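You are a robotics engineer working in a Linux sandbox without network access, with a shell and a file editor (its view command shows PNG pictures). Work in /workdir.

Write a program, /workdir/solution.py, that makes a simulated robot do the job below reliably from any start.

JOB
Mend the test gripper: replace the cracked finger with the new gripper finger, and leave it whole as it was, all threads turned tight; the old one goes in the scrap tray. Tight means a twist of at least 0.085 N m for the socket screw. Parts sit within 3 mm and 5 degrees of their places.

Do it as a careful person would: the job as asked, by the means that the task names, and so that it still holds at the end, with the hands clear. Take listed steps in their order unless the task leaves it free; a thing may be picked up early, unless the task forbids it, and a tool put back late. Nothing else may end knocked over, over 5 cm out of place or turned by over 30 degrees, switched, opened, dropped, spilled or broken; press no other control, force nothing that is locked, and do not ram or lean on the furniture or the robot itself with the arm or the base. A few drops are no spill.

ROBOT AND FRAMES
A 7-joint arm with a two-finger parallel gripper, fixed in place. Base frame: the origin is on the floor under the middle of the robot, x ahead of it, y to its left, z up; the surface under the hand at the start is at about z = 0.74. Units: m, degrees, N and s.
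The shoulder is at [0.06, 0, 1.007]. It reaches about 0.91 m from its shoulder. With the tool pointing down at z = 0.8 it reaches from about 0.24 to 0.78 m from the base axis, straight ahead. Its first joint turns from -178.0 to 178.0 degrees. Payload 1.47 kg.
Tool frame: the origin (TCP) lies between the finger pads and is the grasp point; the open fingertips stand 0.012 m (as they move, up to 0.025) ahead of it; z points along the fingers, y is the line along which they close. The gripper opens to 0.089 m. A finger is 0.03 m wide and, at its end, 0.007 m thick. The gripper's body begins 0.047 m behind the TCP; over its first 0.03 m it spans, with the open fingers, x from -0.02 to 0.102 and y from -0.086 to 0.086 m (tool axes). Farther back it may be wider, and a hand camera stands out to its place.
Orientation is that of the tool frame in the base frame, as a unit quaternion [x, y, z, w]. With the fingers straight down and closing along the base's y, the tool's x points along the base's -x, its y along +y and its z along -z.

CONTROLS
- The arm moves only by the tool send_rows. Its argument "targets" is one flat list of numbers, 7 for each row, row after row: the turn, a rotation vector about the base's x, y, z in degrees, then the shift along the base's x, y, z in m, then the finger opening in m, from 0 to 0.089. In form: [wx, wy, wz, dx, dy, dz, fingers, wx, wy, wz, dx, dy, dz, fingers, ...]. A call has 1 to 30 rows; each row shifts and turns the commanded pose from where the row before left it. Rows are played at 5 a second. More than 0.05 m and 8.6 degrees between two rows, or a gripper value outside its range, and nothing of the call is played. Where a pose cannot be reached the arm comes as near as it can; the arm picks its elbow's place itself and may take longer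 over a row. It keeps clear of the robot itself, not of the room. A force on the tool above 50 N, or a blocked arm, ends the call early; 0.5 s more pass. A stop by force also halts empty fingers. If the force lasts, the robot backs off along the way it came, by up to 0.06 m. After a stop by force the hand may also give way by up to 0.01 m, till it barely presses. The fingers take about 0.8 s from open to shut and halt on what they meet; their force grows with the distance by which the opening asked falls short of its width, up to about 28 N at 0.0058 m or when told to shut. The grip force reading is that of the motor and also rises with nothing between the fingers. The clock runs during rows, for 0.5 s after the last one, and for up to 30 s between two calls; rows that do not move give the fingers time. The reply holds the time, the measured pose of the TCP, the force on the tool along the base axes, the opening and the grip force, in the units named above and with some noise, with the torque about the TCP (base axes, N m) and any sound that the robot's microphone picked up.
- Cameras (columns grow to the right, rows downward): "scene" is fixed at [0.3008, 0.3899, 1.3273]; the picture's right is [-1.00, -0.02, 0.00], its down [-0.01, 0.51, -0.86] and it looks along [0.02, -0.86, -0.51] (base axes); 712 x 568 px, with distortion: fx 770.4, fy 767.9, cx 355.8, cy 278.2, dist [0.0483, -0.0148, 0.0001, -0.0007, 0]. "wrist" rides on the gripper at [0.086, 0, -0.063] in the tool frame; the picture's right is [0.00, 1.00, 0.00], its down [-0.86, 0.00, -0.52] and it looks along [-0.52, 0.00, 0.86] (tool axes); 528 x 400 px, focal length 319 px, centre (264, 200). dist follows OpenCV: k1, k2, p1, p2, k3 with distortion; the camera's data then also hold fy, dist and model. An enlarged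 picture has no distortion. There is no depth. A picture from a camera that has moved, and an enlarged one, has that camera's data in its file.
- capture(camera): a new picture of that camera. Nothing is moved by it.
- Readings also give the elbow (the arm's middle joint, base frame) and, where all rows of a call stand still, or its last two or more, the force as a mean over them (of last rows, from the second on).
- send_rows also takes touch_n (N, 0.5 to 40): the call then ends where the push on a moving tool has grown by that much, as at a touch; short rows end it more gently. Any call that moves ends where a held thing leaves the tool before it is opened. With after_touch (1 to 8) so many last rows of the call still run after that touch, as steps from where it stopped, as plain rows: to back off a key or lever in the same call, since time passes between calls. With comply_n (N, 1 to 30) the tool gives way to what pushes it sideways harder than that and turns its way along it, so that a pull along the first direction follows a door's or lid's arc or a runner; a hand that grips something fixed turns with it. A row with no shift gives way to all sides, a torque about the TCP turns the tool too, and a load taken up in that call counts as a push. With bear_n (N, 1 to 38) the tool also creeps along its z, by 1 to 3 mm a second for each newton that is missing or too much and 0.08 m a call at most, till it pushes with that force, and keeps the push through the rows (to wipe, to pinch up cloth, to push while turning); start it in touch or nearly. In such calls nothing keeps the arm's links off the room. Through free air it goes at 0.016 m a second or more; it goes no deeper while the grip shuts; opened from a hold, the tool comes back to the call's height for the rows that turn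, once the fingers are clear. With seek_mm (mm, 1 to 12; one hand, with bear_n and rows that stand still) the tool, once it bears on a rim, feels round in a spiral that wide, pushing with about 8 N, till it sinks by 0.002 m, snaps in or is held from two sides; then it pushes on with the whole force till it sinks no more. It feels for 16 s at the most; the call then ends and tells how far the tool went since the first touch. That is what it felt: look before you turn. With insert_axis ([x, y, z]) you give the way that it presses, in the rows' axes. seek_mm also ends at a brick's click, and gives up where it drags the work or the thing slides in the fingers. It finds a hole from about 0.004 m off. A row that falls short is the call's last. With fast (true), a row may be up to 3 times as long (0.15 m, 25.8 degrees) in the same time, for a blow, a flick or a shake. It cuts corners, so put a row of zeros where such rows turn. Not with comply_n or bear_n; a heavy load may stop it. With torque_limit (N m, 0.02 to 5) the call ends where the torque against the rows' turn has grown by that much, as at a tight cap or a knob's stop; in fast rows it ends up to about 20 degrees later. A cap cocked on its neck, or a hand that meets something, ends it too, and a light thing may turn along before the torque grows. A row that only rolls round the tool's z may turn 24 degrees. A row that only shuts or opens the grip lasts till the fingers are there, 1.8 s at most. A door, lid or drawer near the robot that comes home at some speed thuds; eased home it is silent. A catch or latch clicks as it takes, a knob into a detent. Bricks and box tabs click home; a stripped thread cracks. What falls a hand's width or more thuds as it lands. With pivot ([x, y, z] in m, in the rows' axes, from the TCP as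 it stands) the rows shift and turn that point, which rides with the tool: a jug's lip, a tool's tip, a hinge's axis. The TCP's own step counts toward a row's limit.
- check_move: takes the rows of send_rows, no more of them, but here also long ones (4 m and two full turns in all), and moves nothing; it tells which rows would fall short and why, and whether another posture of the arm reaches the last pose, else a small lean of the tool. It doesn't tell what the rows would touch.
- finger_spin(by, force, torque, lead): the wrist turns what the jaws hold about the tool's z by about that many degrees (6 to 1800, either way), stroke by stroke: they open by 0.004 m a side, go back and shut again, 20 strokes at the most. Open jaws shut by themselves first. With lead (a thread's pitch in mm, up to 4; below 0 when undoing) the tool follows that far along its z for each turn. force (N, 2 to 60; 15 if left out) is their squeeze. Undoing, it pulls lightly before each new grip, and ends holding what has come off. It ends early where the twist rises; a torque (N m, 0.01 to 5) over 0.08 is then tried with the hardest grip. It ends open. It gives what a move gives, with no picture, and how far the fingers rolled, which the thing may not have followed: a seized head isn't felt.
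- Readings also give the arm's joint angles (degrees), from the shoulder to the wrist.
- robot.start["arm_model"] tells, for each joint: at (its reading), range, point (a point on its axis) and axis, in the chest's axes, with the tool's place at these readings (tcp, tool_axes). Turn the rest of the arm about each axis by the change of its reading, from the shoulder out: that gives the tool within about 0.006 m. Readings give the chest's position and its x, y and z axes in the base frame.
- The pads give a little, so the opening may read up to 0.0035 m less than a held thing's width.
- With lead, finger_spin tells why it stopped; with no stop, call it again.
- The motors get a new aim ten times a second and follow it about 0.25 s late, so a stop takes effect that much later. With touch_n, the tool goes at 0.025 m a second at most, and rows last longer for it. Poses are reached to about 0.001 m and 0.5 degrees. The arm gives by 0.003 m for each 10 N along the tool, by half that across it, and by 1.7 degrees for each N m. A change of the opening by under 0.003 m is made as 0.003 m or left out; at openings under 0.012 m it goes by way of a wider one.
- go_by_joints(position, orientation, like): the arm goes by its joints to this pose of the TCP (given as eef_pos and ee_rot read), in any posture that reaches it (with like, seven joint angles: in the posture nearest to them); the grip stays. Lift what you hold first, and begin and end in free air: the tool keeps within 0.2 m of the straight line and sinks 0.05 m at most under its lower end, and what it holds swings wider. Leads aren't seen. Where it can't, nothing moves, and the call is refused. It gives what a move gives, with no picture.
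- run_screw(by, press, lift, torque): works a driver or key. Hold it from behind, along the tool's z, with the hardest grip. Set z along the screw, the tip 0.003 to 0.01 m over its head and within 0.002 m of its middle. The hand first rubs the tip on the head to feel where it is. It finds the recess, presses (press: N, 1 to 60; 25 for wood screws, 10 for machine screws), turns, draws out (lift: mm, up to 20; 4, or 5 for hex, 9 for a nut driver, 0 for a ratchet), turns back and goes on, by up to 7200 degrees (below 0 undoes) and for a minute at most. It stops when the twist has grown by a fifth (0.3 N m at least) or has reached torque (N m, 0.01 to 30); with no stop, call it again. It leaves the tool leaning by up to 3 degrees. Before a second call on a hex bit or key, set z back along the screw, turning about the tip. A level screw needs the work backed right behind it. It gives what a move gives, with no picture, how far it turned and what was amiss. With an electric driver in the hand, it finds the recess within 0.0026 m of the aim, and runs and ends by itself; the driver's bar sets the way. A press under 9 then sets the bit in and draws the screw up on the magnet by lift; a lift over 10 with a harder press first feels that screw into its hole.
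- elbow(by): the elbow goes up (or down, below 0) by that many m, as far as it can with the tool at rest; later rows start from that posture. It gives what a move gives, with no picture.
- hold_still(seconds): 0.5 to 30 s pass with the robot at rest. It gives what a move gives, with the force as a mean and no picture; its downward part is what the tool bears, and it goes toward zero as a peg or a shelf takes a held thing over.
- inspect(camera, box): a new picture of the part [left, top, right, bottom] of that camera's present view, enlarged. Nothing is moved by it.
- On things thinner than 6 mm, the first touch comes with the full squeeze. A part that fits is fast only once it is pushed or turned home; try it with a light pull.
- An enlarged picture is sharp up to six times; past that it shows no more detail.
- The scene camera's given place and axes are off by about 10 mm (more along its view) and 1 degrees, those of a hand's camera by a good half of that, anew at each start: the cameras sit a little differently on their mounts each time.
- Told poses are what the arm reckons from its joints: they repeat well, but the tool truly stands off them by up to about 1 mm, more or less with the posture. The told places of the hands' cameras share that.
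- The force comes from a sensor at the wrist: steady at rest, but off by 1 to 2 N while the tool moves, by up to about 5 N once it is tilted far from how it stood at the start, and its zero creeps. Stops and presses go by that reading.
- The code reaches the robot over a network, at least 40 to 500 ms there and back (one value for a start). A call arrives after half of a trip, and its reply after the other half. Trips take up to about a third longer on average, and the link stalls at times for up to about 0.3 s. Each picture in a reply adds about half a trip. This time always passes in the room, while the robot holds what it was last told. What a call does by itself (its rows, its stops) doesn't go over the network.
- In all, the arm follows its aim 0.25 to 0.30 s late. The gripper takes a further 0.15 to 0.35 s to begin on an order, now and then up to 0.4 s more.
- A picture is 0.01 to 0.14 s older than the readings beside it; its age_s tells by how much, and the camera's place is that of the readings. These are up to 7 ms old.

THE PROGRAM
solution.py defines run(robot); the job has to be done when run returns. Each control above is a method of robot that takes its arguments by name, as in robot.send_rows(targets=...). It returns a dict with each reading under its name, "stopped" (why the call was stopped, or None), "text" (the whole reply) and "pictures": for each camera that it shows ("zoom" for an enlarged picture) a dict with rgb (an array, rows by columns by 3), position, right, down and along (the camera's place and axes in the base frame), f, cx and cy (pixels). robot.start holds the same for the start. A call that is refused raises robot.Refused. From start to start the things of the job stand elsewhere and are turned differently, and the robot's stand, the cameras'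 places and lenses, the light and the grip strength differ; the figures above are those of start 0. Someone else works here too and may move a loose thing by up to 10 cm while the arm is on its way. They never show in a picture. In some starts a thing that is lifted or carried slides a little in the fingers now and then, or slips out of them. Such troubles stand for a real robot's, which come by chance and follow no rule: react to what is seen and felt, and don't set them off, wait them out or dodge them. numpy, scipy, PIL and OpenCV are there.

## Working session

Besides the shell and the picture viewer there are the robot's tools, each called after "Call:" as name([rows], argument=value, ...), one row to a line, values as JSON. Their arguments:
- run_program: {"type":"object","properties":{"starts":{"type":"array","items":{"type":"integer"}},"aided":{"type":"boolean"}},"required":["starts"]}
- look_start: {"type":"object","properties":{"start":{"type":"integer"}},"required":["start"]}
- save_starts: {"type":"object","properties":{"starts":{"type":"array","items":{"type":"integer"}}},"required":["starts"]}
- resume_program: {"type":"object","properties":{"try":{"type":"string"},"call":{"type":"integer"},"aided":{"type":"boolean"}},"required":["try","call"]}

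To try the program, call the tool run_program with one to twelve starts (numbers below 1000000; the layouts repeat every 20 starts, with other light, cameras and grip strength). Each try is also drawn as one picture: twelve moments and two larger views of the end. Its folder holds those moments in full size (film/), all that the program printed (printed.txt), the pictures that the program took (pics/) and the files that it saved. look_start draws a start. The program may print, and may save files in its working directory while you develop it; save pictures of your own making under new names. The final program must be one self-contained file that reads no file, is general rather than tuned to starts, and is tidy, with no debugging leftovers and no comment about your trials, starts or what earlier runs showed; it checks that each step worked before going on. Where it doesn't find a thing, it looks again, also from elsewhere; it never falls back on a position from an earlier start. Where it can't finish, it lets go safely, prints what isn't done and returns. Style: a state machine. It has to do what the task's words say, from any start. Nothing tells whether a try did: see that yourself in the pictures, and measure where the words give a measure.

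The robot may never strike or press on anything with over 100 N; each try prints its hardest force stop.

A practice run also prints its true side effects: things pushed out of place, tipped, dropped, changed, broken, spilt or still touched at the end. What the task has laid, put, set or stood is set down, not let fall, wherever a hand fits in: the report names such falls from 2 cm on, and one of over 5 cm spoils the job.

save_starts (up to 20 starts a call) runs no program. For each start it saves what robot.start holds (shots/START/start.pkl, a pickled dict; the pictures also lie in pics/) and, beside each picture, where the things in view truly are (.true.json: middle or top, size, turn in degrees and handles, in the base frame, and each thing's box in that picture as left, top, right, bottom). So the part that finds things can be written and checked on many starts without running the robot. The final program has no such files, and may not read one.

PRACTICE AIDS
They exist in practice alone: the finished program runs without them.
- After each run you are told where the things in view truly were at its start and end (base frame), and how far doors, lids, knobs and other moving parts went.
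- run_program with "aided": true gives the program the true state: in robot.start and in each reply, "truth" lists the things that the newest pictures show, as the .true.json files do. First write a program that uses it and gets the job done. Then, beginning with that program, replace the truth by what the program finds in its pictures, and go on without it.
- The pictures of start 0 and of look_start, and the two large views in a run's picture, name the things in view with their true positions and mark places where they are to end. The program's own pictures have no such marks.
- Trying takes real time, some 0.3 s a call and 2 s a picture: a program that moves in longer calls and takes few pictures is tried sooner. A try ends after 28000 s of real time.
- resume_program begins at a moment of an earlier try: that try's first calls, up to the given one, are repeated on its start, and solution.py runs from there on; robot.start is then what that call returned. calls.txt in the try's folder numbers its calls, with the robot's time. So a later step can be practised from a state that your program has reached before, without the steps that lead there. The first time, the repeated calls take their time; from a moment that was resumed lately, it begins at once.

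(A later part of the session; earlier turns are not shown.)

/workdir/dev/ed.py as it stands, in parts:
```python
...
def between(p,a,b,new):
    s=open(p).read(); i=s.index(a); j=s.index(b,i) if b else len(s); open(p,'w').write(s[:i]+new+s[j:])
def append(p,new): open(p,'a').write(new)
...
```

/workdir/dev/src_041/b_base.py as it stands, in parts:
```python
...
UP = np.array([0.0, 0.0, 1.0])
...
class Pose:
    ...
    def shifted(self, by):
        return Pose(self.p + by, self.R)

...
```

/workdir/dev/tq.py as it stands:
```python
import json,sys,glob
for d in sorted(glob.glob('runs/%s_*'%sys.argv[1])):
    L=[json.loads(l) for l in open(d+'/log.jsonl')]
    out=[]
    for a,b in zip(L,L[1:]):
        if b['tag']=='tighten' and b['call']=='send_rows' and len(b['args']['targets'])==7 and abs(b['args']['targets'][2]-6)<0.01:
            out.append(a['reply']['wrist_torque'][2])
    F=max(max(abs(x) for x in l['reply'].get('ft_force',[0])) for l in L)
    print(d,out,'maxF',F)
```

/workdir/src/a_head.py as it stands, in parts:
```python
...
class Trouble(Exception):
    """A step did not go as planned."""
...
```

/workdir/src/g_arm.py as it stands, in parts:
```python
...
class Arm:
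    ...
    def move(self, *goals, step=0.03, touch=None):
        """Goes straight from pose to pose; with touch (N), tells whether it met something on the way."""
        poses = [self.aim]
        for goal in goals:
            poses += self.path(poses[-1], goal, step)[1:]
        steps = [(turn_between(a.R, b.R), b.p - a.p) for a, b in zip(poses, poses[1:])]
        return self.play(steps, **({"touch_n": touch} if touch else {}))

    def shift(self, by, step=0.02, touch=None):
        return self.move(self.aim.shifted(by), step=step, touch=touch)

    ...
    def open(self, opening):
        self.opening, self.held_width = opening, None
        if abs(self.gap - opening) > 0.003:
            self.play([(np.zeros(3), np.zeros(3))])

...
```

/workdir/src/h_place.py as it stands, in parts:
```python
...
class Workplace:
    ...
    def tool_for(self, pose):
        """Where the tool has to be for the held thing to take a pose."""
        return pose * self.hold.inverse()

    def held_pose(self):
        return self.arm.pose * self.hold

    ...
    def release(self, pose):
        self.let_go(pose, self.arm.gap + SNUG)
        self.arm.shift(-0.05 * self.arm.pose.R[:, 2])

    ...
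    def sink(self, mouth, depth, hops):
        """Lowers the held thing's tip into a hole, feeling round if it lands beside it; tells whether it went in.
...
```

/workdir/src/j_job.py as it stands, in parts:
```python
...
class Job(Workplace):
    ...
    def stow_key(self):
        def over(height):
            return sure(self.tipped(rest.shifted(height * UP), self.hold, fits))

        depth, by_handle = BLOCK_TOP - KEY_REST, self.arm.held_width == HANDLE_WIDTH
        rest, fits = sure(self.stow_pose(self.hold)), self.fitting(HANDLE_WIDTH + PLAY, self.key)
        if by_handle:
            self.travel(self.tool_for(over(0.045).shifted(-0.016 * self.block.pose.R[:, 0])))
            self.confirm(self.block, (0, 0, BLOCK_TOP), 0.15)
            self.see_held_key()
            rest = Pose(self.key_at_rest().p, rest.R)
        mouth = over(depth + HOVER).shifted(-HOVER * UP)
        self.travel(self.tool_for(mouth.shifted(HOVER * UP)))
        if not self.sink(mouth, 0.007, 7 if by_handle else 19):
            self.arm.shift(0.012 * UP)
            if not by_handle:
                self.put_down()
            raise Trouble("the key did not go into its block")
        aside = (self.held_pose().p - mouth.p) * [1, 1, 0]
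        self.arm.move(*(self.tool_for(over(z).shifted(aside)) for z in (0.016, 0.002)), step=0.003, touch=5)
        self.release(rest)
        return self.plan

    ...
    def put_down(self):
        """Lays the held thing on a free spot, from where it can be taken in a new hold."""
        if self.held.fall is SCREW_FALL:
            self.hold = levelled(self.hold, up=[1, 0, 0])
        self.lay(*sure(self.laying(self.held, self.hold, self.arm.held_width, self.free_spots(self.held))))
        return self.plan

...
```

```bash
cd /workdir; export OMP_NUM_THREADS=1; cat > dev/stow.py <<'E'
import glob,json,re,sys
out=[]
for d in sorted(glob.glob('/workdir/runs/0[34]*_start*')):
    try: N=open(d+'/notes.txt').read().split('\n'); L={e['n']:e for e in map(json.loads,open(d+'/log.jsonl'))}
    except Exception: continue
    last=None; st=False
    for l in N:
        m=re.match(r'\[(\d+) t\d+\] +(.*)',l)
        if not m: continue
        n,t=int(m[1]),m[2]
        if t.startswith('probe') and st: last=(n,float(t.split()[1]))
        elif t.isupper() or t.startswith('!!'):
            if st and last and t.isupper():
                try: out.append((round(last[1]+1000*(L[last[0]+1]['reply']['eef_pos'][2]-L[last[0]]['reply']['eef_pos'][2]+0.003),1),d[-12:],last[0],L[last[0]]['reply']['finger_gap']))
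                except KeyError: pass
            st=t=='STOW_KEY'; last=None
out.sort(reverse=True); print(len(out)); print(*out[:14],sep='\n'); print(out[len(out)//2])
E
python3 dev/stow.py
```

```text
177
(15.4, '040_start143', 145, 0.0049)
(-5.3, '047_start162', 195, 0.0048)
(-9.8, '041_start151', 171, 0.016)
(-11.8, '030_start104', 171, 0.0156)
(-13.0, '040_start144', 423, 0.005)
(-13.0, '030_start104', 445, 0.0156)
(-15.3, '040_start144', 194, 0.0155)
(-15.4, '047_start164', 173, 0.0157)
(-15.4, '042_start144', 508, 0.0155)
(-15.4, '042_start144', 232, 0.0155)
(-15.6, '041_start144', 174, 0.0158)
(-15.9, '030_start124', 169, 0.0155)
(-16.1, '047_start164', 472, 0.0157)
(-17.3, '030_start124', 450, 0.0155)
(-24.0, '030_start109', 454, 0.0157)
```

```bash
cd /workdir; export OMP_NUM_THREADS=1; cat > /tmp/e.py <<'E'
exec(open('/workdir/dev/ed.py').read())
between(J,"        if not self.sink(mouth, 0.007, 7 if by_handle else 19):","        self.release(rest)","""        entered = self.sink(mouth, 0.007, 7 if by_handle else 19)
        if entered:
            aside = (self.held_pose().p - mouth.p) * [1, 1, 0]
            self.arm.move(*(self.tool_for(over(z).shifted(aside)) for z in (0.016, 0.002)), step=0.003, touch=5)
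            entered = by_handle or self.held_pose().p[2] < mouth.p[2] - 0.01    # the shaft may slide in the pads
        if not entered:
            self.arm.shift(0.015 * UP)
            if not by_handle:
                self.put_down()
            raise Trouble("the key did not go into its block")
""")
E
python3 /tmp/e.py; dev/build.sh; sed -n '/def stow_key/,/# ---- the screws/p' src/j_job.py; cat dev/tail.py | head -70
```

```text
2315 lines
    def stow_key(self):
        def over(height):
            return sure(self.tipped(rest.shifted(height * UP), self.hold, fits))

        depth, by_handle = BLOCK_TOP - KEY_REST, self.arm.held_width == HANDLE_WIDTH
        rest, fits = sure(self.stow_pose(self.hold)), self.fitting(HANDLE_WIDTH + PLAY, self.key)
        if by_handle:
            self.travel(self.tool_for(over(0.045).shifted(-0.016 * self.block.pose.R[:, 0])))
            self.confirm(self.block, (0, 0, BLOCK_TOP), 0.15)
            self.see_held_key()
            rest = Pose(self.key_at_rest().p, rest.R)
        mouth = over(depth + HOVER).shifted(-HOVER * UP)
        self.travel(self.tool_for(mouth.shifted(HOVER * UP)))
        entered = self.sink(mouth, 0.007, 7 if by_handle else 19)
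        if entered:
            aside = (self.held_pose().p - mouth.p) * [1, 1, 0]
            self.arm.move(*(self.tool_for(over(z).shifted(aside)) for z in (0.016, 0.002)), step=0.003, touch=5)
            entered = by_handle or self.held_pose().p[2] < mouth.p[2] - 0.01    # the shaft may slide in the pads
        if not entered:
            self.arm.shift(0.015 * UP)
            if not by_handle:
                self.put_down()
            raise Trouble("the key did not go into its block")
        self.release(rest)
        return self.plan

    # ---- the screws


# ================================================================ dev only
import json, pickle, traceback
DEV = dict(n=0, tag='', T={}, looks=[], fits=[], t=0.0)
NOTE = open('notes.txt', 'w')
def note(*a):
    NOTE.write(f"[{DEV['n']} t{DEV['t']:.0f}] " + ' '.join(str(x) for x in a) + '\n'); NOTE.flush()
def mm(v): return np.round(np.asarray(v) * 1000, 1).tolist()
class Logged:
    def __init__(s, robot):
        s._r = robot; s.start = robot.start; s.Refused = robot.Refused; s.f = open('log.jsonl', 'w')
    def __getattr__(s, name):
        fn = getattr(s._r, name)
        def call(**k):
            r = fn(**k); DEV['n'] += 1; DEV['t'] = r.get('t', DEV['t']); T = {}
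            for t in r.get('truth', []) or []: T.setdefault(t['name'], []).append(t)
            DEV['T'].update(T); DEV['last'] = r
            d = {a: b for a, b in r.items() if a != 'pictures'}
            s.f.write(json.dumps({'n': DEV['n'], 'tag': DEV['tag'], 'call': name, 'args': k, 'reply': d}, default=lambda x: np.asarray(x).tolist()) + '\n'); s.f.flush()
            for l in r.get('text', '').split('\n'):
                if 'heard' in l: note('  ', l[:80])
            return r
        return call
_look = Eye.look
def look(self, at=None, width=None):
    v = _look(self, at, width); v.n = DEV['n']; p = list(DEV['last']['pictures'].values())[0]
    DEV['looks'].append(dict(n=v.n, tag=DEV['tag'], cam={k: x for k, x in p.items() if k != 'rgb'}, cal=self.error.copy(), tool=(self.arm.pose.p, self.arm.pose.R), gap=self.arm.gap, truth=DEV['last'].get('truth'),
                             hold=(JOB.held.name, JOB.hold.p, JOB.hold.R) if JOB.held else None, frame=(JOB.frame.p, JOB.frame.R) if JOB.frame else None))
    return v
Eye.look = look
_fit = fit_shape
def fit_shape(views, parts, *a):
    pose, share = _fit(views, parts, *a)
    if not DEV.get('quiet'): keep(views, parts, pose, share)
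    return pose, share
def keep(views, parts, pose, share):
    DEV['fits'].append(dict(n=DEV['n'], tag=DEV['tag'], share=share, pose=(pose.p, pose.R), px=[(v.n, np.concatenate([v.project(pose(p[v.shows(pose(p))])) for _, p, _ in outline(v, pose, parts)] + [np.zeros((0, 2))]).astype(np.float16)) for v in views]))
    DEV['share'] = share
_best = fit_best
def fit_best(views, parts, *a):
    DEV['quiet'] = True; pose, share = _best(views, parts, *a); DEV['quiet'] = False
    keep(views, parts, pose, share); return pose, share
_free = fit_freely
def fit_freely(views, parts, *a):
    DEV['quiet'] = True; pose, share = _free(views, parts, *a); DEV['quiet'] = False
    keep(views, parts, pose, share); return pose, share
_search = search
def search(views, marks, *a, **k):
    pose, score = _search(views, marks, *a, **k); DEV['score'] = score
    if DEV['tag'] != 'check_thing' and len(views) > 1 or marks is GRIPPER_MARKS: note('  search', marks[0][0], round(score, 2))
    return pose, score
_mount = fit_mount
def fit_mount(*a):
    r = _mount(*a); note('  cal', mm(r[0]), 'worst', mm(r[2]), 'z', mm(r[1].p[2])); return r
def spy(cls, name, after=None):
    fn = getattr(cls, name)
    def call(self, *a, **k):
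        r = fn(self, *a, **k)
        try: note('  ', name, after(self, r, *a) if after else '')
        except Exception as e: note('  ', name, 'spy failed', repr(e))
        return r
    setattr(cls, name, call)
def state(name):
    fn = getattr(Job, name)
    def call(self):
        DEV['tag'] = name
        if name != 'plan': note(name.upper())
        try: return fn(self)
        except Exception as e: note('!!', type(e).__name__, e, f"q{DEV.get('share', 0):.2f} s{DEV.get('score', 0):.2f}"); raise
```

Call:
run_program(starts=[160,162,169,2,4,9,15,19,20,26,46,55])

```text
start 160: the program ran to its end; ended at 1107 s after 618 calls; force stops 0; side effects: none; picture: runs/048_start160/film.png
truly, at the start (base frame, m): gripper finger middle [0.125, -0.36, 0.75], turned -2.0 degrees; socket screw middle [0.3, -0.462, 0.773], turned -135.0 degrees; socket screw middle [0.282, -0.443, 0.773], turned -135.0 degrees; cracked finger middle [0.267, -0.425, 0.778], turned -135.0 degrees; scrap top [0.421, -0.294, 0.744], turned -135.0 degrees; plug-in relay middle [0.513, -0.152, 0.758], turned -135.0 degrees; motor driver middle [0.477, -0.074, 0.753], turned -135.0 degrees; plug-in relay middle [0.561, -0.2, 0.758], turned -135.0 degrees; motor driver middle [0.527, -0.025, 0.755], turned -135.0 degrees; scrap tray middle [0.421, -0.294, 0.754], turned -135.0 degrees; processor card middle [0.615, -0.265, 0.776], turned -135.0 degrees; motor driver middle [0.576, 0.025, 0.753], turned -135.0 degrees; card stand middle [0.617, -0.267, 0.748], turned -135.0 degrees; motor driver middle [0.626, 0.074, 0.755], turned -135.0 degrees
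truly, at the end (base frame, m): gripper finger middle [0.266, -0.425, 0.778], turned -134.0 degrees; socket screw middle [0.3, -0.462, 0.773], turned 83.0 degrees; socket screw middle [0.282, -0.443, 0.773], turned 82.0 degrees; cracked finger middle [0.421, -0.296, 0.754], turned -135.0 degrees; scrap top [0.421, -0.294, 0.744], turned -135.0 degrees; hex key middle [0.201, -0.668, 0.797], turned 65.0 degrees; scrap tray middle [0.421, -0.294, 0.754], turned -135.0 degrees; tool block middle [0.21, -0.643, 0.756], turned -115.0 degrees; leaflet middle [0.551, -0.541, 0.873], turned -131.0 degrees; plug-in relay middle [0.513, -0.152, 0.758], turned -135.0 degrees
undo: it slipped out of the fingers
fetch_stray: the key's block was not where it had been
scrap_old: it slipped out of the fingers
tighten: the key did not go into the rear screw
done
t 1106.5 calls 618

start 162: the program ran to its end; ended at 797 s after 480 calls; force stops 0; side effects: none; picture: runs/048_start162/film.png
truly, at the start (base frame, m): gripper finger middle [0.43, 0.16, 0.75], turned 113.0 degrees; socket screw middle [0.426, 0.336, 0.773], turned -45.0 degrees; socket screw middle [0.408, 0.317, 0.773], turned -45.0 degrees; cracked finger middle [0.389, 0.302, 0.778], turned -45.0 degrees; scrap top [0.258, 0.456, 0.744], turned -45.0 degrees; hex key middle [0.572, 0.228, 0.797], turned -14.0 degrees; tool block middle [0.548, 0.235, 0.756], turned -14.0 degrees
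truly, at the end (base frame, m): gripper finger middle [0.389, 0.301, 0.778], turned -45.0 degrees; socket screw middle [0.426, 0.336, 0.773], turned -161.0 degrees; socket screw middle [0.408, 0.317, 0.773], turned -114.0 degrees; cracked finger middle [0.259, 0.458, 0.754], turned -46.0 degrees; scrap top [0.258, 0.456, 0.744], turned -45.0 degrees; hex key middle [0.572, 0.229, 0.797], turned 165.0 degrees; tool block middle [0.548, 0.235, 0.756], turned -14.0 degrees; scrap tray middle [0.258, 0.456, 0.754], turned -45.0 degrees; leaflet middle [0.618, 0.587, 0.873], turned -44.0 degrees
turn_new: the new finger was not where it had been
done
t 796.8 calls 480

start 169: the program ran to its end; ended at 1045 s after 534 calls; force stops 0; side effects: none; picture: runs/048_start169/film.png
truly, at the start (base frame, m): gripper finger middle [0.575, 0.046, 0.75], turned -171.0 degrees; socket screw middle [0.568, 0.265, 0.773], turned -45.0 degrees; socket screw middle [0.549, 0.247, 0.773], turned -45.0 degrees; cracked finger middle [0.531, 0.232, 0.778], turned -45.0 degrees; scrap top [0.4, 0.385, 0.744], turned -45.0 degrees; plug-in relay middle [0.258, 0.477, 0.758], turned -45.0 degrees; motor driver middle [0.18, 0.442, 0.753], turned -45.0 degrees; scrap tray middle [0.4, 0.385, 0.754], turned -45.0 degrees; plug-in relay middle [0.306, 0.525, 0.758], turned -45.0 degrees; motor driver middle [0.131, 0.491, 0.755], turned -45.0 degrees; processor card middle [0.371, 0.58, 0.776], turned -45.0 degrees; motor driver middle [0.081, 0.541, 0.753], turned -45.0 degrees; card stand middle [0.373, 0.582, 0.748], turned -45.0 degrees; motor driver middle [0.032, 0.59, 0.755], turned -45.0 degrees
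truly, at the end (base frame, m): gripper finger middle [0.531, 0.231, 0.778], turned -44.0 degrees; socket screw middle [0.568, 0.265, 0.773], turned -171.0 degrees; socket screw middle [0.549, 0.247, 0.773], turned 42.0 degrees; cracked finger middle [0.4, 0.387, 0.754], turned -45.0 degrees; scrap top [0.4, 0.385, 0.744], turned -45.0 degrees; hex key middle [0.727, 0.18, 0.797], turned -35.0 degrees; tool block middle [0.706, 0.194, 0.756], turned -35.0 degrees; scrap tray middle [0.4, 0.385, 0.754], turned -45.0 degrees; leaflet middle [0.788, 0.391, 0.873], turned -59.0 degrees
undo: it slipped out of the fingers
tighten: the key did not go into the front screw
done
t 1045.0 calls 534

start 2: the program ran to its end; ended at 903 s after 478 calls; force stops 0; side effects: none; picture: runs/048_start2/film.png
truly, at the start (base frame, m): gripper finger middle [0.43, 0.16, 0.75], turned 113.0 degrees; socket screw middle [0.426, 0.336, 0.773], turned -45.0 degrees; socket screw middle [0.408, 0.317, 0.773], turned -45.0 degrees; cracked finger middle [0.389, 0.302, 0.778], turned -45.0 degrees; scrap top [0.258, 0.456, 0.744], turned -45.0 degrees; hex key middle [0.572, 0.228, 0.797], turned -14.0 degrees; tool block middle [0.548, 0.235, 0.756], turned -14.0 degrees; scrap tray middle [0.258, 0.456, 0.754], turned -45.0 degrees
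truly, at the end (base frame, m): gripper finger middle [0.39, 0.302, 0.778], turned -45.0 degrees; socket screw middle [0.426, 0.336, 0.773], turned -151.0 degrees; socket screw middle [0.408, 0.317, 0.773], turned -118.0 degrees; cracked finger middle [0.259, 0.457, 0.754], turned -45.0 degrees; scrap top [0.258, 0.456, 0.744], turned -45.0 degrees; hex key middle [0.572, 0.228, 0.797], turned 165.0 degrees; tool block middle [0.547, 0.235, 0.756], turned -15.0 degrees; scrap tray middle [0.258, 0.456, 0.754], turned -45.0 degrees; leaflet middle [0.618, 0.587, 0.873], turned -44.0 degrees
done
t 903.2 calls 478

start 4: the program ran to its end; ended at 854 s after 491 calls; force stops 0; side effects: none; picture: runs/048_start4/film.png
truly, at the start (base frame, m): gripper finger middle [0.171, -0.567, 0.75], turned 162.0 degrees; socket screw middle [0.336, -0.497, 0.773], turned -135.0 degrees; socket screw middle [0.317, -0.479, 0.773], turned -135.0 degrees; cracked finger middle [0.302, -0.46, 0.778], turned -135.0 degrees; scrap top [0.456, -0.329, 0.744], turned -135.0 degrees; plug-in relay middle [0.548, -0.187, 0.758], turned -135.0 degrees; motor driver middle [0.513, -0.11, 0.753], turned -135.0 degrees; scrap tray middle [0.456, -0.329, 0.754], turned -135.0 degrees; plug-in relay middle [0.596, -0.236, 0.758], turned -135.0 degrees; motor driver middle [0.562, -0.06, 0.755], turned -135.0 degrees; processor card middle [0.651, -0.3, 0.776], turned -135.0 degrees; card stand middle [0.653, -0.302, 0.748], turned -135.0 degrees; motor driver middle [0.612, -0.011, 0.753], turned -135.0 degrees; motor driver middle [0.661, 0.039, 0.755], turned -135.0 degrees
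truly, at the end (base frame, m): gripper finger middle [0.302, -0.46, 0.778], turned -135.0 degrees; socket screw middle [0.336, -0.497, 0.773], turned 94.0 degrees; socket screw middle [0.317, -0.479, 0.773], turned 176.0 degrees; cracked finger middle [0.459, -0.329, 0.754], turned -135.0 degrees; scrap top [0.456, -0.329, 0.744], turned -135.0 degrees; hex key middle [0.315, -0.705, 0.797], turned 44.0 degrees; scrap tray middle [0.456, -0.329, 0.754], turned -135.0 degrees; tool block middle [0.333, -0.689, 0.756], turned -136.0 degrees; plug-in relay middle [0.548, -0.187, 0.758], turned -135.0 degrees
fit_new: it slipped out of the fingers
done
t 853.5 calls 491

start 9: the program ran to its end; ended at 925 s after 481 calls; force stops 0; side effects: none; picture: runs/048_start9/film.png
truly, at the start (base frame, m): gripper finger middle [0.575, 0.046, 0.75], turned -171.0 degrees; socket screw middle [0.568, 0.265, 0.773], turned -45.0 degrees; socket screw middle [0.549, 0.247, 0.773], turned -45.0 degrees; cracked finger middle [0.531, 0.232, 0.778], turned -45.0 degrees; scrap top [0.4, 0.385, 0.744], turned -45.0 degrees; motor driver middle [0.18, 0.442, 0.753], turned -45.0 degrees; plug-in relay middle [0.258, 0.477, 0.758], turned -45.0 degrees; motor driver middle [0.131, 0.491, 0.755], turned -45.0 degrees; plug-in relay middle [0.306, 0.525, 0.758], turned -45.0 degrees; scrap tray middle [0.4, 0.385, 0.754], turned -45.0 degrees; processor card middle [0.371, 0.58, 0.776], turned -45.0 degrees; card stand middle [0.373, 0.582, 0.748], turned -45.0 degrees
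truly, at the end (base frame, m): gripper finger middle [0.531, 0.232, 0.778], turned -45.0 degrees; socket screw middle [0.568, 0.265, 0.773], turned -175.0 degrees; socket screw middle [0.549, 0.247, 0.773], turned -139.0 degrees; cracked finger middle [0.399, 0.386, 0.754], turned -45.0 degrees; scrap top [0.4, 0.385, 0.744], turned -45.0 degrees; hex key middle [0.729, 0.177, 0.797], turned 145.0 degrees; tool block middle [0.706, 0.194, 0.756], turned -35.0 degrees; scrap tray middle [0.4, 0.385, 0.754], turned -45.0 degrees; leaflet middle [0.788, 0.391, 0.873], turned -59.0 degrees
done
t 924.4 calls 481

start 15: the program ran to its end; ended at 908 s after 512 calls; force stops 0; side effects: none; picture: runs/048_start15/film.png
truly, at the start (base frame, m): gripper finger middle [0.548, 0.119, 0.75], turned -86.0 degrees; socket screw middle [0.568, 0.336, 0.773], turned -45.0 degrees; socket screw middle [0.549, 0.317, 0.773], turned -45.0 degrees; cracked finger middle [0.531, 0.302, 0.778], turned -45.0 degrees; scrap top [0.4, 0.456, 0.744], turned -45.0 degrees; scrap tray middle [0.4, 0.456, 0.754], turned -45.0 degrees; plug-in relay middle [0.258, 0.548, 0.758], turned -45.0 degrees; hex key middle [0.664, 0.152, 0.797], turned -48.0 degrees; plug-in relay middle [0.306, 0.596, 0.758], turned -45.0 degrees; tool block middle [0.648, 0.173, 0.756], turned -48.0 degrees
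truly, at the end (base frame, m): gripper finger middle [0.531, 0.302, 0.778], turned -45.0 degrees; socket screw middle [0.568, 0.336, 0.773], turned -158.0 degrees; socket screw middle [0.549, 0.317, 0.773], turned 116.0 degrees; cracked finger middle [0.4, 0.458, 0.754], turned -45.0 degrees; scrap top [0.4, 0.456, 0.744], turned -45.0 degrees; hex key middle [0.664, 0.154, 0.797], turned -49.0 degrees; tool block middle [0.648, 0.173, 0.756], turned -48.0 degrees; scrap tray middle [0.4, 0.456, 0.754], turned -45.0 degrees
take_new: the fingers met something on their way to the new finger
done
t 907.5 calls 512

start 19: the program ran to its end; ended at 861 s after 515 calls; force stops 0; side effects: none; picture: runs/048_start19/film.png
truly, at the start (base frame, m): gripper finger middle [0.559, 0.039, 0.75], turned 123.0 degrees; socket screw middle [0.568, 0.194, 0.773], turned -45.0 degrees; socket screw middle [0.549, 0.176, 0.773], turned -45.0 degrees; cracked finger middle [0.531, 0.161, 0.778], turned -45.0 degrees; scrap top [0.4, 0.315, 0.744], turned -45.0 degrees; plug-in relay middle [0.258, 0.407, 0.758], turned -45.0 degrees; motor driver middle [0.18, 0.371, 0.753], turned -45.0 degrees; motor driver middle [0.131, 0.421, 0.755], turned -45.0 degrees; plug-in relay middle [0.306, 0.455, 0.758], turned -45.0 degrees; processor card middle [0.371, 0.509, 0.776], turned -45.0 degrees; scrap tray middle [0.4, 0.315, 0.754], turned -45.0 degrees; card stand middle [0.373, 0.511, 0.748], turned -45.0 degrees
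truly, at the end (base frame, m): gripper finger middle [0.53, 0.161, 0.778], turned -45.0 degrees; socket screw middle [0.568, 0.194, 0.773], turned -146.0 degrees; socket screw middle [0.549, 0.176, 0.773], turned 167.0 degrees; cracked finger middle [0.4, 0.316, 0.754], turned -45.0 degrees; scrap top [0.4, 0.315, 0.744], turned -45.0 degrees; hex key middle [0.753, 0.178, 0.797], turned 151.0 degrees; scrap tray middle [0.4, 0.315, 0.754], turned -45.0 degrees; tool block middle [0.733, 0.19, 0.756], turned -28.0 degrees; leaflet middle [0.774, 0.426, 0.873], turned -41.0 degrees
undo: the key did not go into the front screw
done
t 861.3 calls 515

start 20: the program ran to its end; ended at 1695 s after 819 calls; force stops 0; side effects: none; picture: runs/048_start20/film.png
truly, at the start (base frame, m): gripper finger middle [0.125, -0.36, 0.75], turned -2.0 degrees; socket screw middle [0.3, -0.462, 0.773], turned -135.0 degrees; socket screw middle [0.282, -0.443, 0.773], turned -135.0 degrees; cracked finger middle [0.267, -0.425, 0.778], turned -135.0 degrees; scrap top [0.421, -0.294, 0.744], turned -135.0 degrees; scrap tray middle [0.421, -0.294, 0.754], turned -135.0 degrees; plug-in relay middle [0.513, -0.152, 0.758], turned -135.0 degrees; plug-in relay middle [0.561, -0.2, 0.758], turned -135.0 degrees; processor card middle [0.615, -0.265, 0.776], turned -135.0 degrees; motor driver middle [0.477, -0.074, 0.753], turned -135.0 degrees; card stand middle [0.617, -0.267, 0.748], turned -135.0 degrees; motor driver middle [0.527, -0.025, 0.755], turned -135.0 degrees; leaflet middle [0.551, -0.541, 0.873], turned -131.0 degrees; motor driver middle [0.576, 0.025, 0.753], turned -135.0 degrees
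truly, at the end (base frame, m): gripper finger middle [0.267, -0.425, 0.778], turned -134.0 degrees; socket screw middle [0.3, -0.462, 0.773], turned -178.0 degrees; socket screw middle [0.282, -0.443, 0.773], turned -31.0 degrees; cracked finger middle [0.423, -0.294, 0.754], turned -135.0 degrees; scrap top [0.421, -0.294, 0.744], turned -135.0 degrees; hex key middle [0.209, -0.655, 0.797], turned 56.0 degrees; scrap tray middle [0.421, -0.294, 0.754], turned -135.0 degrees; tool block middle [0.222, -0.632, 0.756], turned -123.0 degrees; leaflet middle [0.551, -0.541, 0.873], turned -131.0 degrees
fit_new: it slipped out of the fingers
check_thing: the front screw is not where it seemed to be
check_thing: the front screw is not where it seemed to be
check_thing: the front screw is not where it seemed to be
check_thing: the front screw is not where it seemed to be
fetch_stray: the fingers did not get hold of the front screw
fetch_stray: it slipped out of the fingers
check_thing: the front screw is not where it seemed to be
check_thing: the front screw is not where it seemed to be
insert_screw: the front screw did not go into the new finger
insert_screw: the rear screw did not go into the new finger
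check_thing: the rear screw is not where it seemed to be
done
t 1695.2 calls 819

start 26: the program ran to its end; ended at 1046 s after 623 calls; force stops 0; side effects: none; picture: runs/048_start26/film.png
truly, at the start (base frame, m): gripper finger middle [0.474, 0.246, 0.75], turned -57.0 degrees; socket screw middle [0.462, 0.442, 0.773], turned -45.0 degrees; socket screw middle [0.443, 0.424, 0.773], turned -45.0 degrees; cracked finger middle [0.425, 0.408, 0.778], turned -45.0 degrees; scrap top [0.293, 0.562, 0.744], turned -45.0 degrees; hex key middle [0.577, 0.338, 0.797], turned -48.0 degrees
truly, at the end (base frame, m): gripper finger middle [0.425, 0.408, 0.778], turned -44.0 degrees; socket screw middle [0.462, 0.442, 0.773], turned 156.0 degrees; socket screw middle [0.443, 0.424, 0.773], turned 162.0 degrees; cracked finger middle [0.294, 0.564, 0.754], turned -45.0 degrees; scrap top [0.293, 0.562, 0.744], turned -45.0 degrees; hex key middle [0.579, 0.339, 0.797], turned -48.0 degrees; tool block middle [0.561, 0.359, 0.756], turned -48.0 degrees; scrap tray middle [0.293, 0.562, 0.754], turned -45.0 degrees; leaflet middle [0.616, 0.619, 0.873], turned -46.0 degrees; plug-in relay middle [0.152, 0.654, 0.758], turned -45.0 degrees
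undo: it slipped out of the fingers
stow_key: the key did not go into its block
stow_key: the key did not go into its block
tighten: the key did not go into the front screw
done
t 1045.9 calls 623

start 46: the program ran to its end; ended at 884 s after 528 calls; force stops 0; side effects: none; picture: runs/048_start46/film.png
truly, at the start (base frame, m): gripper finger middle [0.474, 0.246, 0.75], turned -57.0 degrees; socket screw middle [0.462, 0.442, 0.773], turned -45.0 degrees; socket screw middle [0.443, 0.424, 0.773], turned -45.0 degrees; cracked finger middle [0.425, 0.408, 0.778], turned -45.0 degrees; scrap top [0.293, 0.562, 0.744], turned -45.0 degrees; motor driver middle [0.074, 0.619, 0.753], turned -45.0 degrees; plug-in relay middle [0.152, 0.654, 0.758], turned -45.0 degrees; scrap tray middle [0.293, 0.562, 0.754], turned -45.0 degrees; plug-in relay middle [0.2, 0.702, 0.758], turned -45.0 degrees; processor card middle [0.265, 0.757, 0.776], turned -45.0 degrees; card stand middle [0.267, 0.759, 0.748], turned -45.0 degrees
truly, at the end (base frame, m): gripper finger middle [0.425, 0.409, 0.778], turned -45.0 degrees; socket screw middle [0.462, 0.442, 0.773], turned -154.0 degrees; socket screw middle [0.443, 0.424, 0.773], turned 152.0 degrees; cracked finger middle [0.293, 0.564, 0.754], turned -45.0 degrees; scrap top [0.293, 0.562, 0.744], turned -45.0 degrees; hex key middle [0.576, 0.338, 0.797], turned 131.0 degrees; tool block middle [0.56, 0.357, 0.756], turned -49.0 degrees; scrap tray middle [0.293, 0.562, 0.754], turned -45.0 degrees; leaflet middle [0.616, 0.619, 0.873], turned -46.0 degrees
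turn_new: it slipped out of the fingers
undo: the key did not go into the rear screw
done
t 883.6 calls 528

start 55: the program ran to its end; ended at 893 s after 511 calls; force stops 0; side effects: none; picture: runs/048_start55/film.png
truly, at the start (base frame, m): gripper finger middle [0.548, 0.119, 0.75], turned -86.0 degrees; socket screw middle [0.568, 0.336, 0.773], turned -45.0 degrees; socket screw middle [0.549, 0.317, 0.773], turned -45.0 degrees; cracked finger middle [0.531, 0.302, 0.778], turned -45.0 degrees; scrap top [0.4, 0.456, 0.744], turned -45.0 degrees; hex key middle [0.664, 0.152, 0.797], turned -48.0 degrees
truly, at the end (base frame, m): gripper finger middle [0.531, 0.302, 0.778], turned -45.0 degrees; socket screw middle [0.568, 0.336, 0.773], turned -165.0 degrees; socket screw middle [0.549, 0.317, 0.773], turned -78.0 degrees; cracked finger middle [0.4, 0.458, 0.754], turned -45.0 degrees; scrap top [0.4, 0.456, 0.744], turned -45.0 degrees; hex key middle [0.665, 0.151, 0.797], turned -49.0 degrees; tool block middle [0.647, 0.172, 0.756], turned -49.0 degrees; scrap tray middle [0.4, 0.456, 0.754], turned -45.0 degrees
turn_new: it slipped out of the fingers
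insert_screw: it slipped out of the fingers
done
t 893.2 calls 511
```

```bash
cd /workdir; export OMP_NUM_THREADS=1; cp -r src dev/src_048; python3 dev/tq.py 048; awk '/!! Dropped/{f=1} f' runs/048_start20/notes.txt | cut -c1-150 | grep -v "swing\|stroke\|standing\|CHECK_THING\|search\| find " | awk '/TIGHTEN/{exit} {if ($3=="probe") printf "%s ", $4; else print}' | head -120
```

```text
runs/048_start15 [0.23, 0.23] maxF 14.4
runs/048_start160 [0.2, 0.21] maxF 10.8
runs/048_start162 [0.25, 0.22] maxF 9.2
runs/048_start169 [0.24, 0.21] maxF 9.3
runs/048_start19 [0.24, 0.28] maxF 7.5
runs/048_start2 [0.2, 0.22] maxF 8.7
runs/048_start20 [0.22, 0.22] maxF 8.7
runs/048_start26 [0.2, 0.21] maxF 7.6
runs/048_start4 [0.24, 0.24] maxF 8.9
runs/048_start46 [0.21, 0.23] maxF 9.2
runs/048_start55 [0.23, 0.23] maxF 8.8
runs/048_start9 [0.24, 0.21] maxF 9.8
[287 t473] !! Dropped it slipped out of the fingers q0.97 s0.80
[293 t483]    spot the new finger [-61.9, -84.0, 14.0] y-177 n24
[297 t493]    locate the new finger mid [-62.2, -84.2, 10.7] up [-0.06, -1.0, -0.01] y6.2 q0.85
[297 t493]    new_place astray
[301 t529] !! Trouble the front screw is not where it seemed to be q0.53 s0.35
[305 t539]    spot the front screw [-10.2, -81.1, 14.0] y57 n72
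[314 t570] !! Trouble the front screw is not where it seemed to be q0.59 s0.60
[318 t588]    spot the front screw [-115.1, -84.2, 22.0] y45 n72
[322 t598] !! Trouble the front screw is not where it seemed to be q0.42 s0.63
[326 t620]    spot the front screw [-36.8, -86.3, 14.0] y57 n72
[335 t649] !! Trouble the front screw is not where it seemed to be q0.47 s0.63
[339 t668]    spot the front screw [-46.7, -65.6, 6.0] y75 n72
[347 t698]    locate the front screw mid [-50.4, -64.0, 8.0] up [-0.04, -0.01, -1.0] y162.2 q0.80
[347 t698]    screw_place astray
[357 t730]    locate the rear screw mid [-14.2, -69.0, 3.7] up [-0.11, -0.98, 0.17] y-0.3 q0.60
[357 t730]    screw_place astray
[357 t730] FETCH_NEW
[362 t745]    take the new finger hold [54.1, 10.0, 22.3] [-0.0, -57.3] pitch 0 
[367 t757]    lay [-91.1, -103.5, 9.4] y120
[372 t768]    locate the new finger mid [-68.3, -133.8, 9.5] up [0.0, -0.01, 1.0] y122.7 q0.95
[372 t768]    new_place bench
[372 t768] FETCH_STRAY
[378 t798] !! Trouble the fingers did not get hold of the front screw q0.95 s0.62
[388 t818]    locate the front screw mid [-48.4, -66.4, 6.9] up [-0.03, -0.09, -1.0] y-101.4 q0.74
[388 t818]    screw_place astray
[388 t818] FETCH_STRAY
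[395 t848]    take the front screw hold [-0.1, 0.0, 15.7] [-1.0, -0.1] pitch 0 
[397 t851] !! Dropped it slipped out of the fingers q0.74 s0.62
[397 t851] EMPTY_HAND
[410 t883]    spot the front screw [-121.1, -244.2, 22.0] y45 n72
[419 t916] !! Trouble the front screw is not where it seemed to be q0.60 s0.83
[423 t934]    spot the front screw [-115.3, -132.9, 14.0] y45 n72
[427 t946] !! Trouble the front screw is not where it seemed to be q0.38 s0.84
[431 t966]    spot the front screw [-53.7, -75.4, 6.0] y41 n72
[436 t978]    locate the front screw mid [-48.5, -77.3, 4.0] up [0.07, 0.97, 0.22] y-104.2 q0.81
[436 t978]    screw_place astray
[436 t978] FETCH_STRAY
[441 t1010]    take the front screw hold [-17.3, 0.0, 25.4] [55.9, -0.0] pitch 0 
[446 t1023]    lay [-120.4, -80.0, 2.9] y-90
[451 t1031]    locate the front screw mid [-110.2, -79.1, 4.2] up [-0.09, -0.97, 0.2] y-88.9 q0.87
[451 t1031]    screw_place astray
[451 t1031] FETCH_STRAY
[456 t1044]    take the front screw hold [-5.2, -0.0, 39.7] [-17.8, 0.0] pitch 60 
[457 t1045] INSERT_SCREW
[461 t1058]    confirm the new finger [-116.7, -153.9, 0.0] y92.1 q0.98
[462 t1058]    fit_held [-10.3, -0.3, 39.7] was [-5.2, -0.0, 39.7] lean [-17.8, 0.0] q0.86 
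2.2 2.6 2.6 2.5 2.4 2.6 2.1 2.7 2.2 2.4 2.2 2.5 2.4 [479 t1090] !! Trouble the front screw did not go into the new finger q0.86 s0.80
[479 t1090] INSERT_SCREW
[481 t1091]    confirm the new finger [-115.1, -154.8, 0.0] y91.4 q0.93
[482 t1091]    fit_held [-6.3, -0.0, 41.9] was [-9.6, -0.0, 41.9] lean [-17.8, -0.0] q0.91 
-1.4 -1.2 -12.6 [488 t1101]    confirm the new finger [-115.1, -154.8, 0.0] y91.4 q0.93
[495 t1113]    locate the front screw mid [-114.0, -166.7, 10.6] up [-0.0, 0.0, 1.0] y-178.6 q0.94
[495 t1113]    screw_place new finger
[495 t1113] FETCH_STRAY
[500 t1131]    take the rear screw hold [7.1, 0.0, 23.2] [-56.5, -0.0] pitch 0 
[505 t1141]    lay [-120.4, -80.0, 2.9] y-90
[510 t1150]    locate the rear screw mid [-113.3, -80.6, 4.1] up [0.21, -0.96, 0.18] y-88.4 q0.90
[510 t1150]    screw_place astray
[510 t1150] FETCH_STRAY
[515 t1169]    take the rear screw hold [-17.3, 0.0, 24.4] [56.3, -0.0] pitch 0 
[520 t1176]    lay [-120.4, -80.0, 2.9] y-90
[525 t1184]    locate the rear screw mid [-110.3, -79.9, 3.7] up [0.0, -0.99, 0.16] y-90.2 q0.86
[525 t1184]    screw_place astray
[525 t1184] FETCH_STRAY
[531 t1196]    take the rear screw hold [-4.3, -0.0, 39.6] [-20.0, 0.0] pitch 60 
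[532 t1198] INSERT_SCREW
[536 t1210]    confirm the new finger [-114.7, -153.5, 0.0] y91.1 q0.93
[537 t1210]    fit_held [-11.6, -0.2, 39.6] was [-4.3, -0.0, 39.6] lean [-19.9, 0.0] q0.82 
3.5 3.6 3.0 3.0 3.1 2.9 2.9 3.2 3.0 3.4 2.4 3.2 2.8 [554 t1242] !! Trouble the rear screw did not go into the new finger q0.82 s0.80
[554 t1242] INSERT_SCREW
[556 t1244]    confirm the new finger [-114.7, -153.6, 0.0] y91.0 q0.91
[557 t1244]    fit_held [-14.4, -0.2, 42.2] was [-10.6, 0.0, 42.2] lean [-19.9, 0.0] q0.87 
1.8 0.7 1.6 1.3 1.5 1.2 0.8 1.4 1.6 1.5 1.6 1.4 -11.6 [573 t1275]    confirm the new finger [-114.7, -153.6, 0.0] y91.0 q0.86
[580 t1286] !! Trouble the rear screw is not where it seemed to be q0.41 s0.80
[584 t1297]    spot the rear screw [-114.9, -131.2, 14.0] y45 n72
[588 t1306]    locate the rear screw mid [-116.7, -127.4, 10.5] up [-0.02, 0.01, 1.0] y44.8 q0.93
[588 t1306]    screw_place astray
[588 t1306] FETCH_STRAY
[594 t1321]    take the rear screw hold [-0.7, -0.0, 39.2] [1.2, 0.0] pitch 0 
[595 t1322] INSERT_SCREW
[597 t1325]    confirm the new finger [-114.6, -154.8, 0.0] y90.7 q0.89
[598 t1325]    fit_held [-0.6, -0.2, 39.3] was [-0.7, -0.0, 39.2] lean [2.9, 0.0] q0.92 
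-13.1 [606 t1333]    confirm the new finger [-114.6, -154.8, 0.0] y90.7 q0.81
[613 t1345]    locate the rear screw mid [-115.4, -142.1, 10.2] up [-0.0, -0.0, 1.0] y90.7 q0.92
[613 t1345]    screw_place new finger
[613 t1345] TAKE_NEW
[620 t1358]    confirm the new finger [-114.7, -155.1, 0.0] y90.8 q0.91
[625 t1366]    take the new finger hold [41.3, -0.0, 32.0] [-0.3, 0.0] pitch 0 
[626 t1367] FIT_NEW
[629 t1371]    fit_held [41.1, -0.1, 33.4] was [41.3, -0.0, 32.0] lean [0.2, -0.0] q0.88 
[644 t1400]    locate the new finger mid [-37.1, 2.3, 38.0] up [-0.0, 0.01, 1.0] y0.5 q0.95
[644 t1400]    new_place channel
[648 t1406]    locate the front screw mid [-12.7, 0.1, 38.0] up [0.0, 0.0, 1.0] y0.5 q0.96
[648 t1406]    screw_place started
[652 t1412]    locate the rear screw mid [13.1, 0.1, 38.0] up [0.0, 0.01, 1.0] y0.4 q0.95
[652 t1412]    screw_place started
[652 t1412] TAKE_KEY
[656 t1420]    measure_screws [[0.1, -0.0, 4.5], [0.1, -0.2, 4.3]]  yaw -44.74
[658 t1423]    confirm the key's block [76.8, -175.9, 0.0] y-78.6 q0.90
[668 t1434]    take the hex key hold [0.5, 0.0, 92.3] [0.0, -0.0] pitch 3 
```

```bash
cd /workdir; export OMP_NUM_THREADS=1; python3 dev/fv.py 048_start20 3 520 462 482 537 557 046_start122:41 047_start169:382; grep -h -A5 "take the .* screw hold.*pitch 6" runs/0[2-4]*/notes.txt | grep "fit_held\|probe" | cut -c1-110 | awk '{if ($3=="probe") printf " | %s", $4; else printf "\n%s", $0}' | head -40
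```

```text
 | -11.9 | -13.6 | -13.1 | -12.1
[296 t557]    fit_held [-13.3, -0.4, 39.2] was [-6.9, 0.0, 39.2] lean [-13.2, 0.0] q0.96  | 1.5 | 1.6
[292 t573]    fit_held [-7.0, 0.8, 40.3] was [-7.0, -0.0, 40.3] lean [-11.4, -0.0] q0.86  | -13.1
[304 t587]    fit_held [-11.2, -1.1, 39.9] was [-5.9, -0.0, 39.9] lean [-15.2, 0.0] q0.87  | 1.0 | 1.1
[256 t1543]    fit_held [-6.9, 0.4, 39.0] was [-4.8, -0.0, 39.0] lean [-20.8, -0.0] q0.97  | -11.1
[235 t437]    fit_held [-7.4, -0.7, 40.0] was [-7.1, 0.0, 40.1] lean [-12.2, 0.0] q0.93  | -0.4 | -0.2
[343 t755]    fit_held [-3.8, -1.3, 39.3] was [-5.6, -0.0, 39.4] lean [-15.0, 0.0] q0.83  | -12.9
[321 t597]    fit_held [-13.3, 0.2, 40.1] was [-7.2, -0.0, 40.1] lean [-11.6, -0.0] q0.96  | 2.8 | 2.9
[461 t871]    fit_held [-11.2, -0.1, 39.3] was [-5.0, -0.0, 39.3] lean [-19.6, 0.0] q0.97  | 2.5 | 2.3
[263 t464]    fit_held [-7.8, 0.2, 39.9] was [-8.0, -0.0, 40.0] lean [-7.9, 0.0] q0.96  | -0.7 | 0.4
[41 t573]    fit_held [-9.9, 0.4, 39.7] was [-5.9, -0.0, 39.7] lean [-15.7, -0.0] q0.82  | 1.8 | 1.7
[382 t819]    fit_held [-6.3, -0.4, 39.5] was [-6.0, -0.0, 39.7] lean [-11.7, -0.0] q0.93  | -12.7
[462 t1058]    fit_held [-10.3, -0.3, 39.7] was [-5.2, -0.0, 39.7] lean [-17.8, 0.0] q0.86  | 2.2 | 2.6
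[537 t1210]    fit_held [-11.6, -0.2, 39.6] was [-4.3, -0.0, 39.6] lean [-19.9, 0.0] q0.82  | 3.5 | 3.6
[259 t458]    fit_held [-8.4, 0.8, 40.7] was [-8.3, -0.0, 40.4] lean [-8.3, -0.0] q0.96  | -12.0
```

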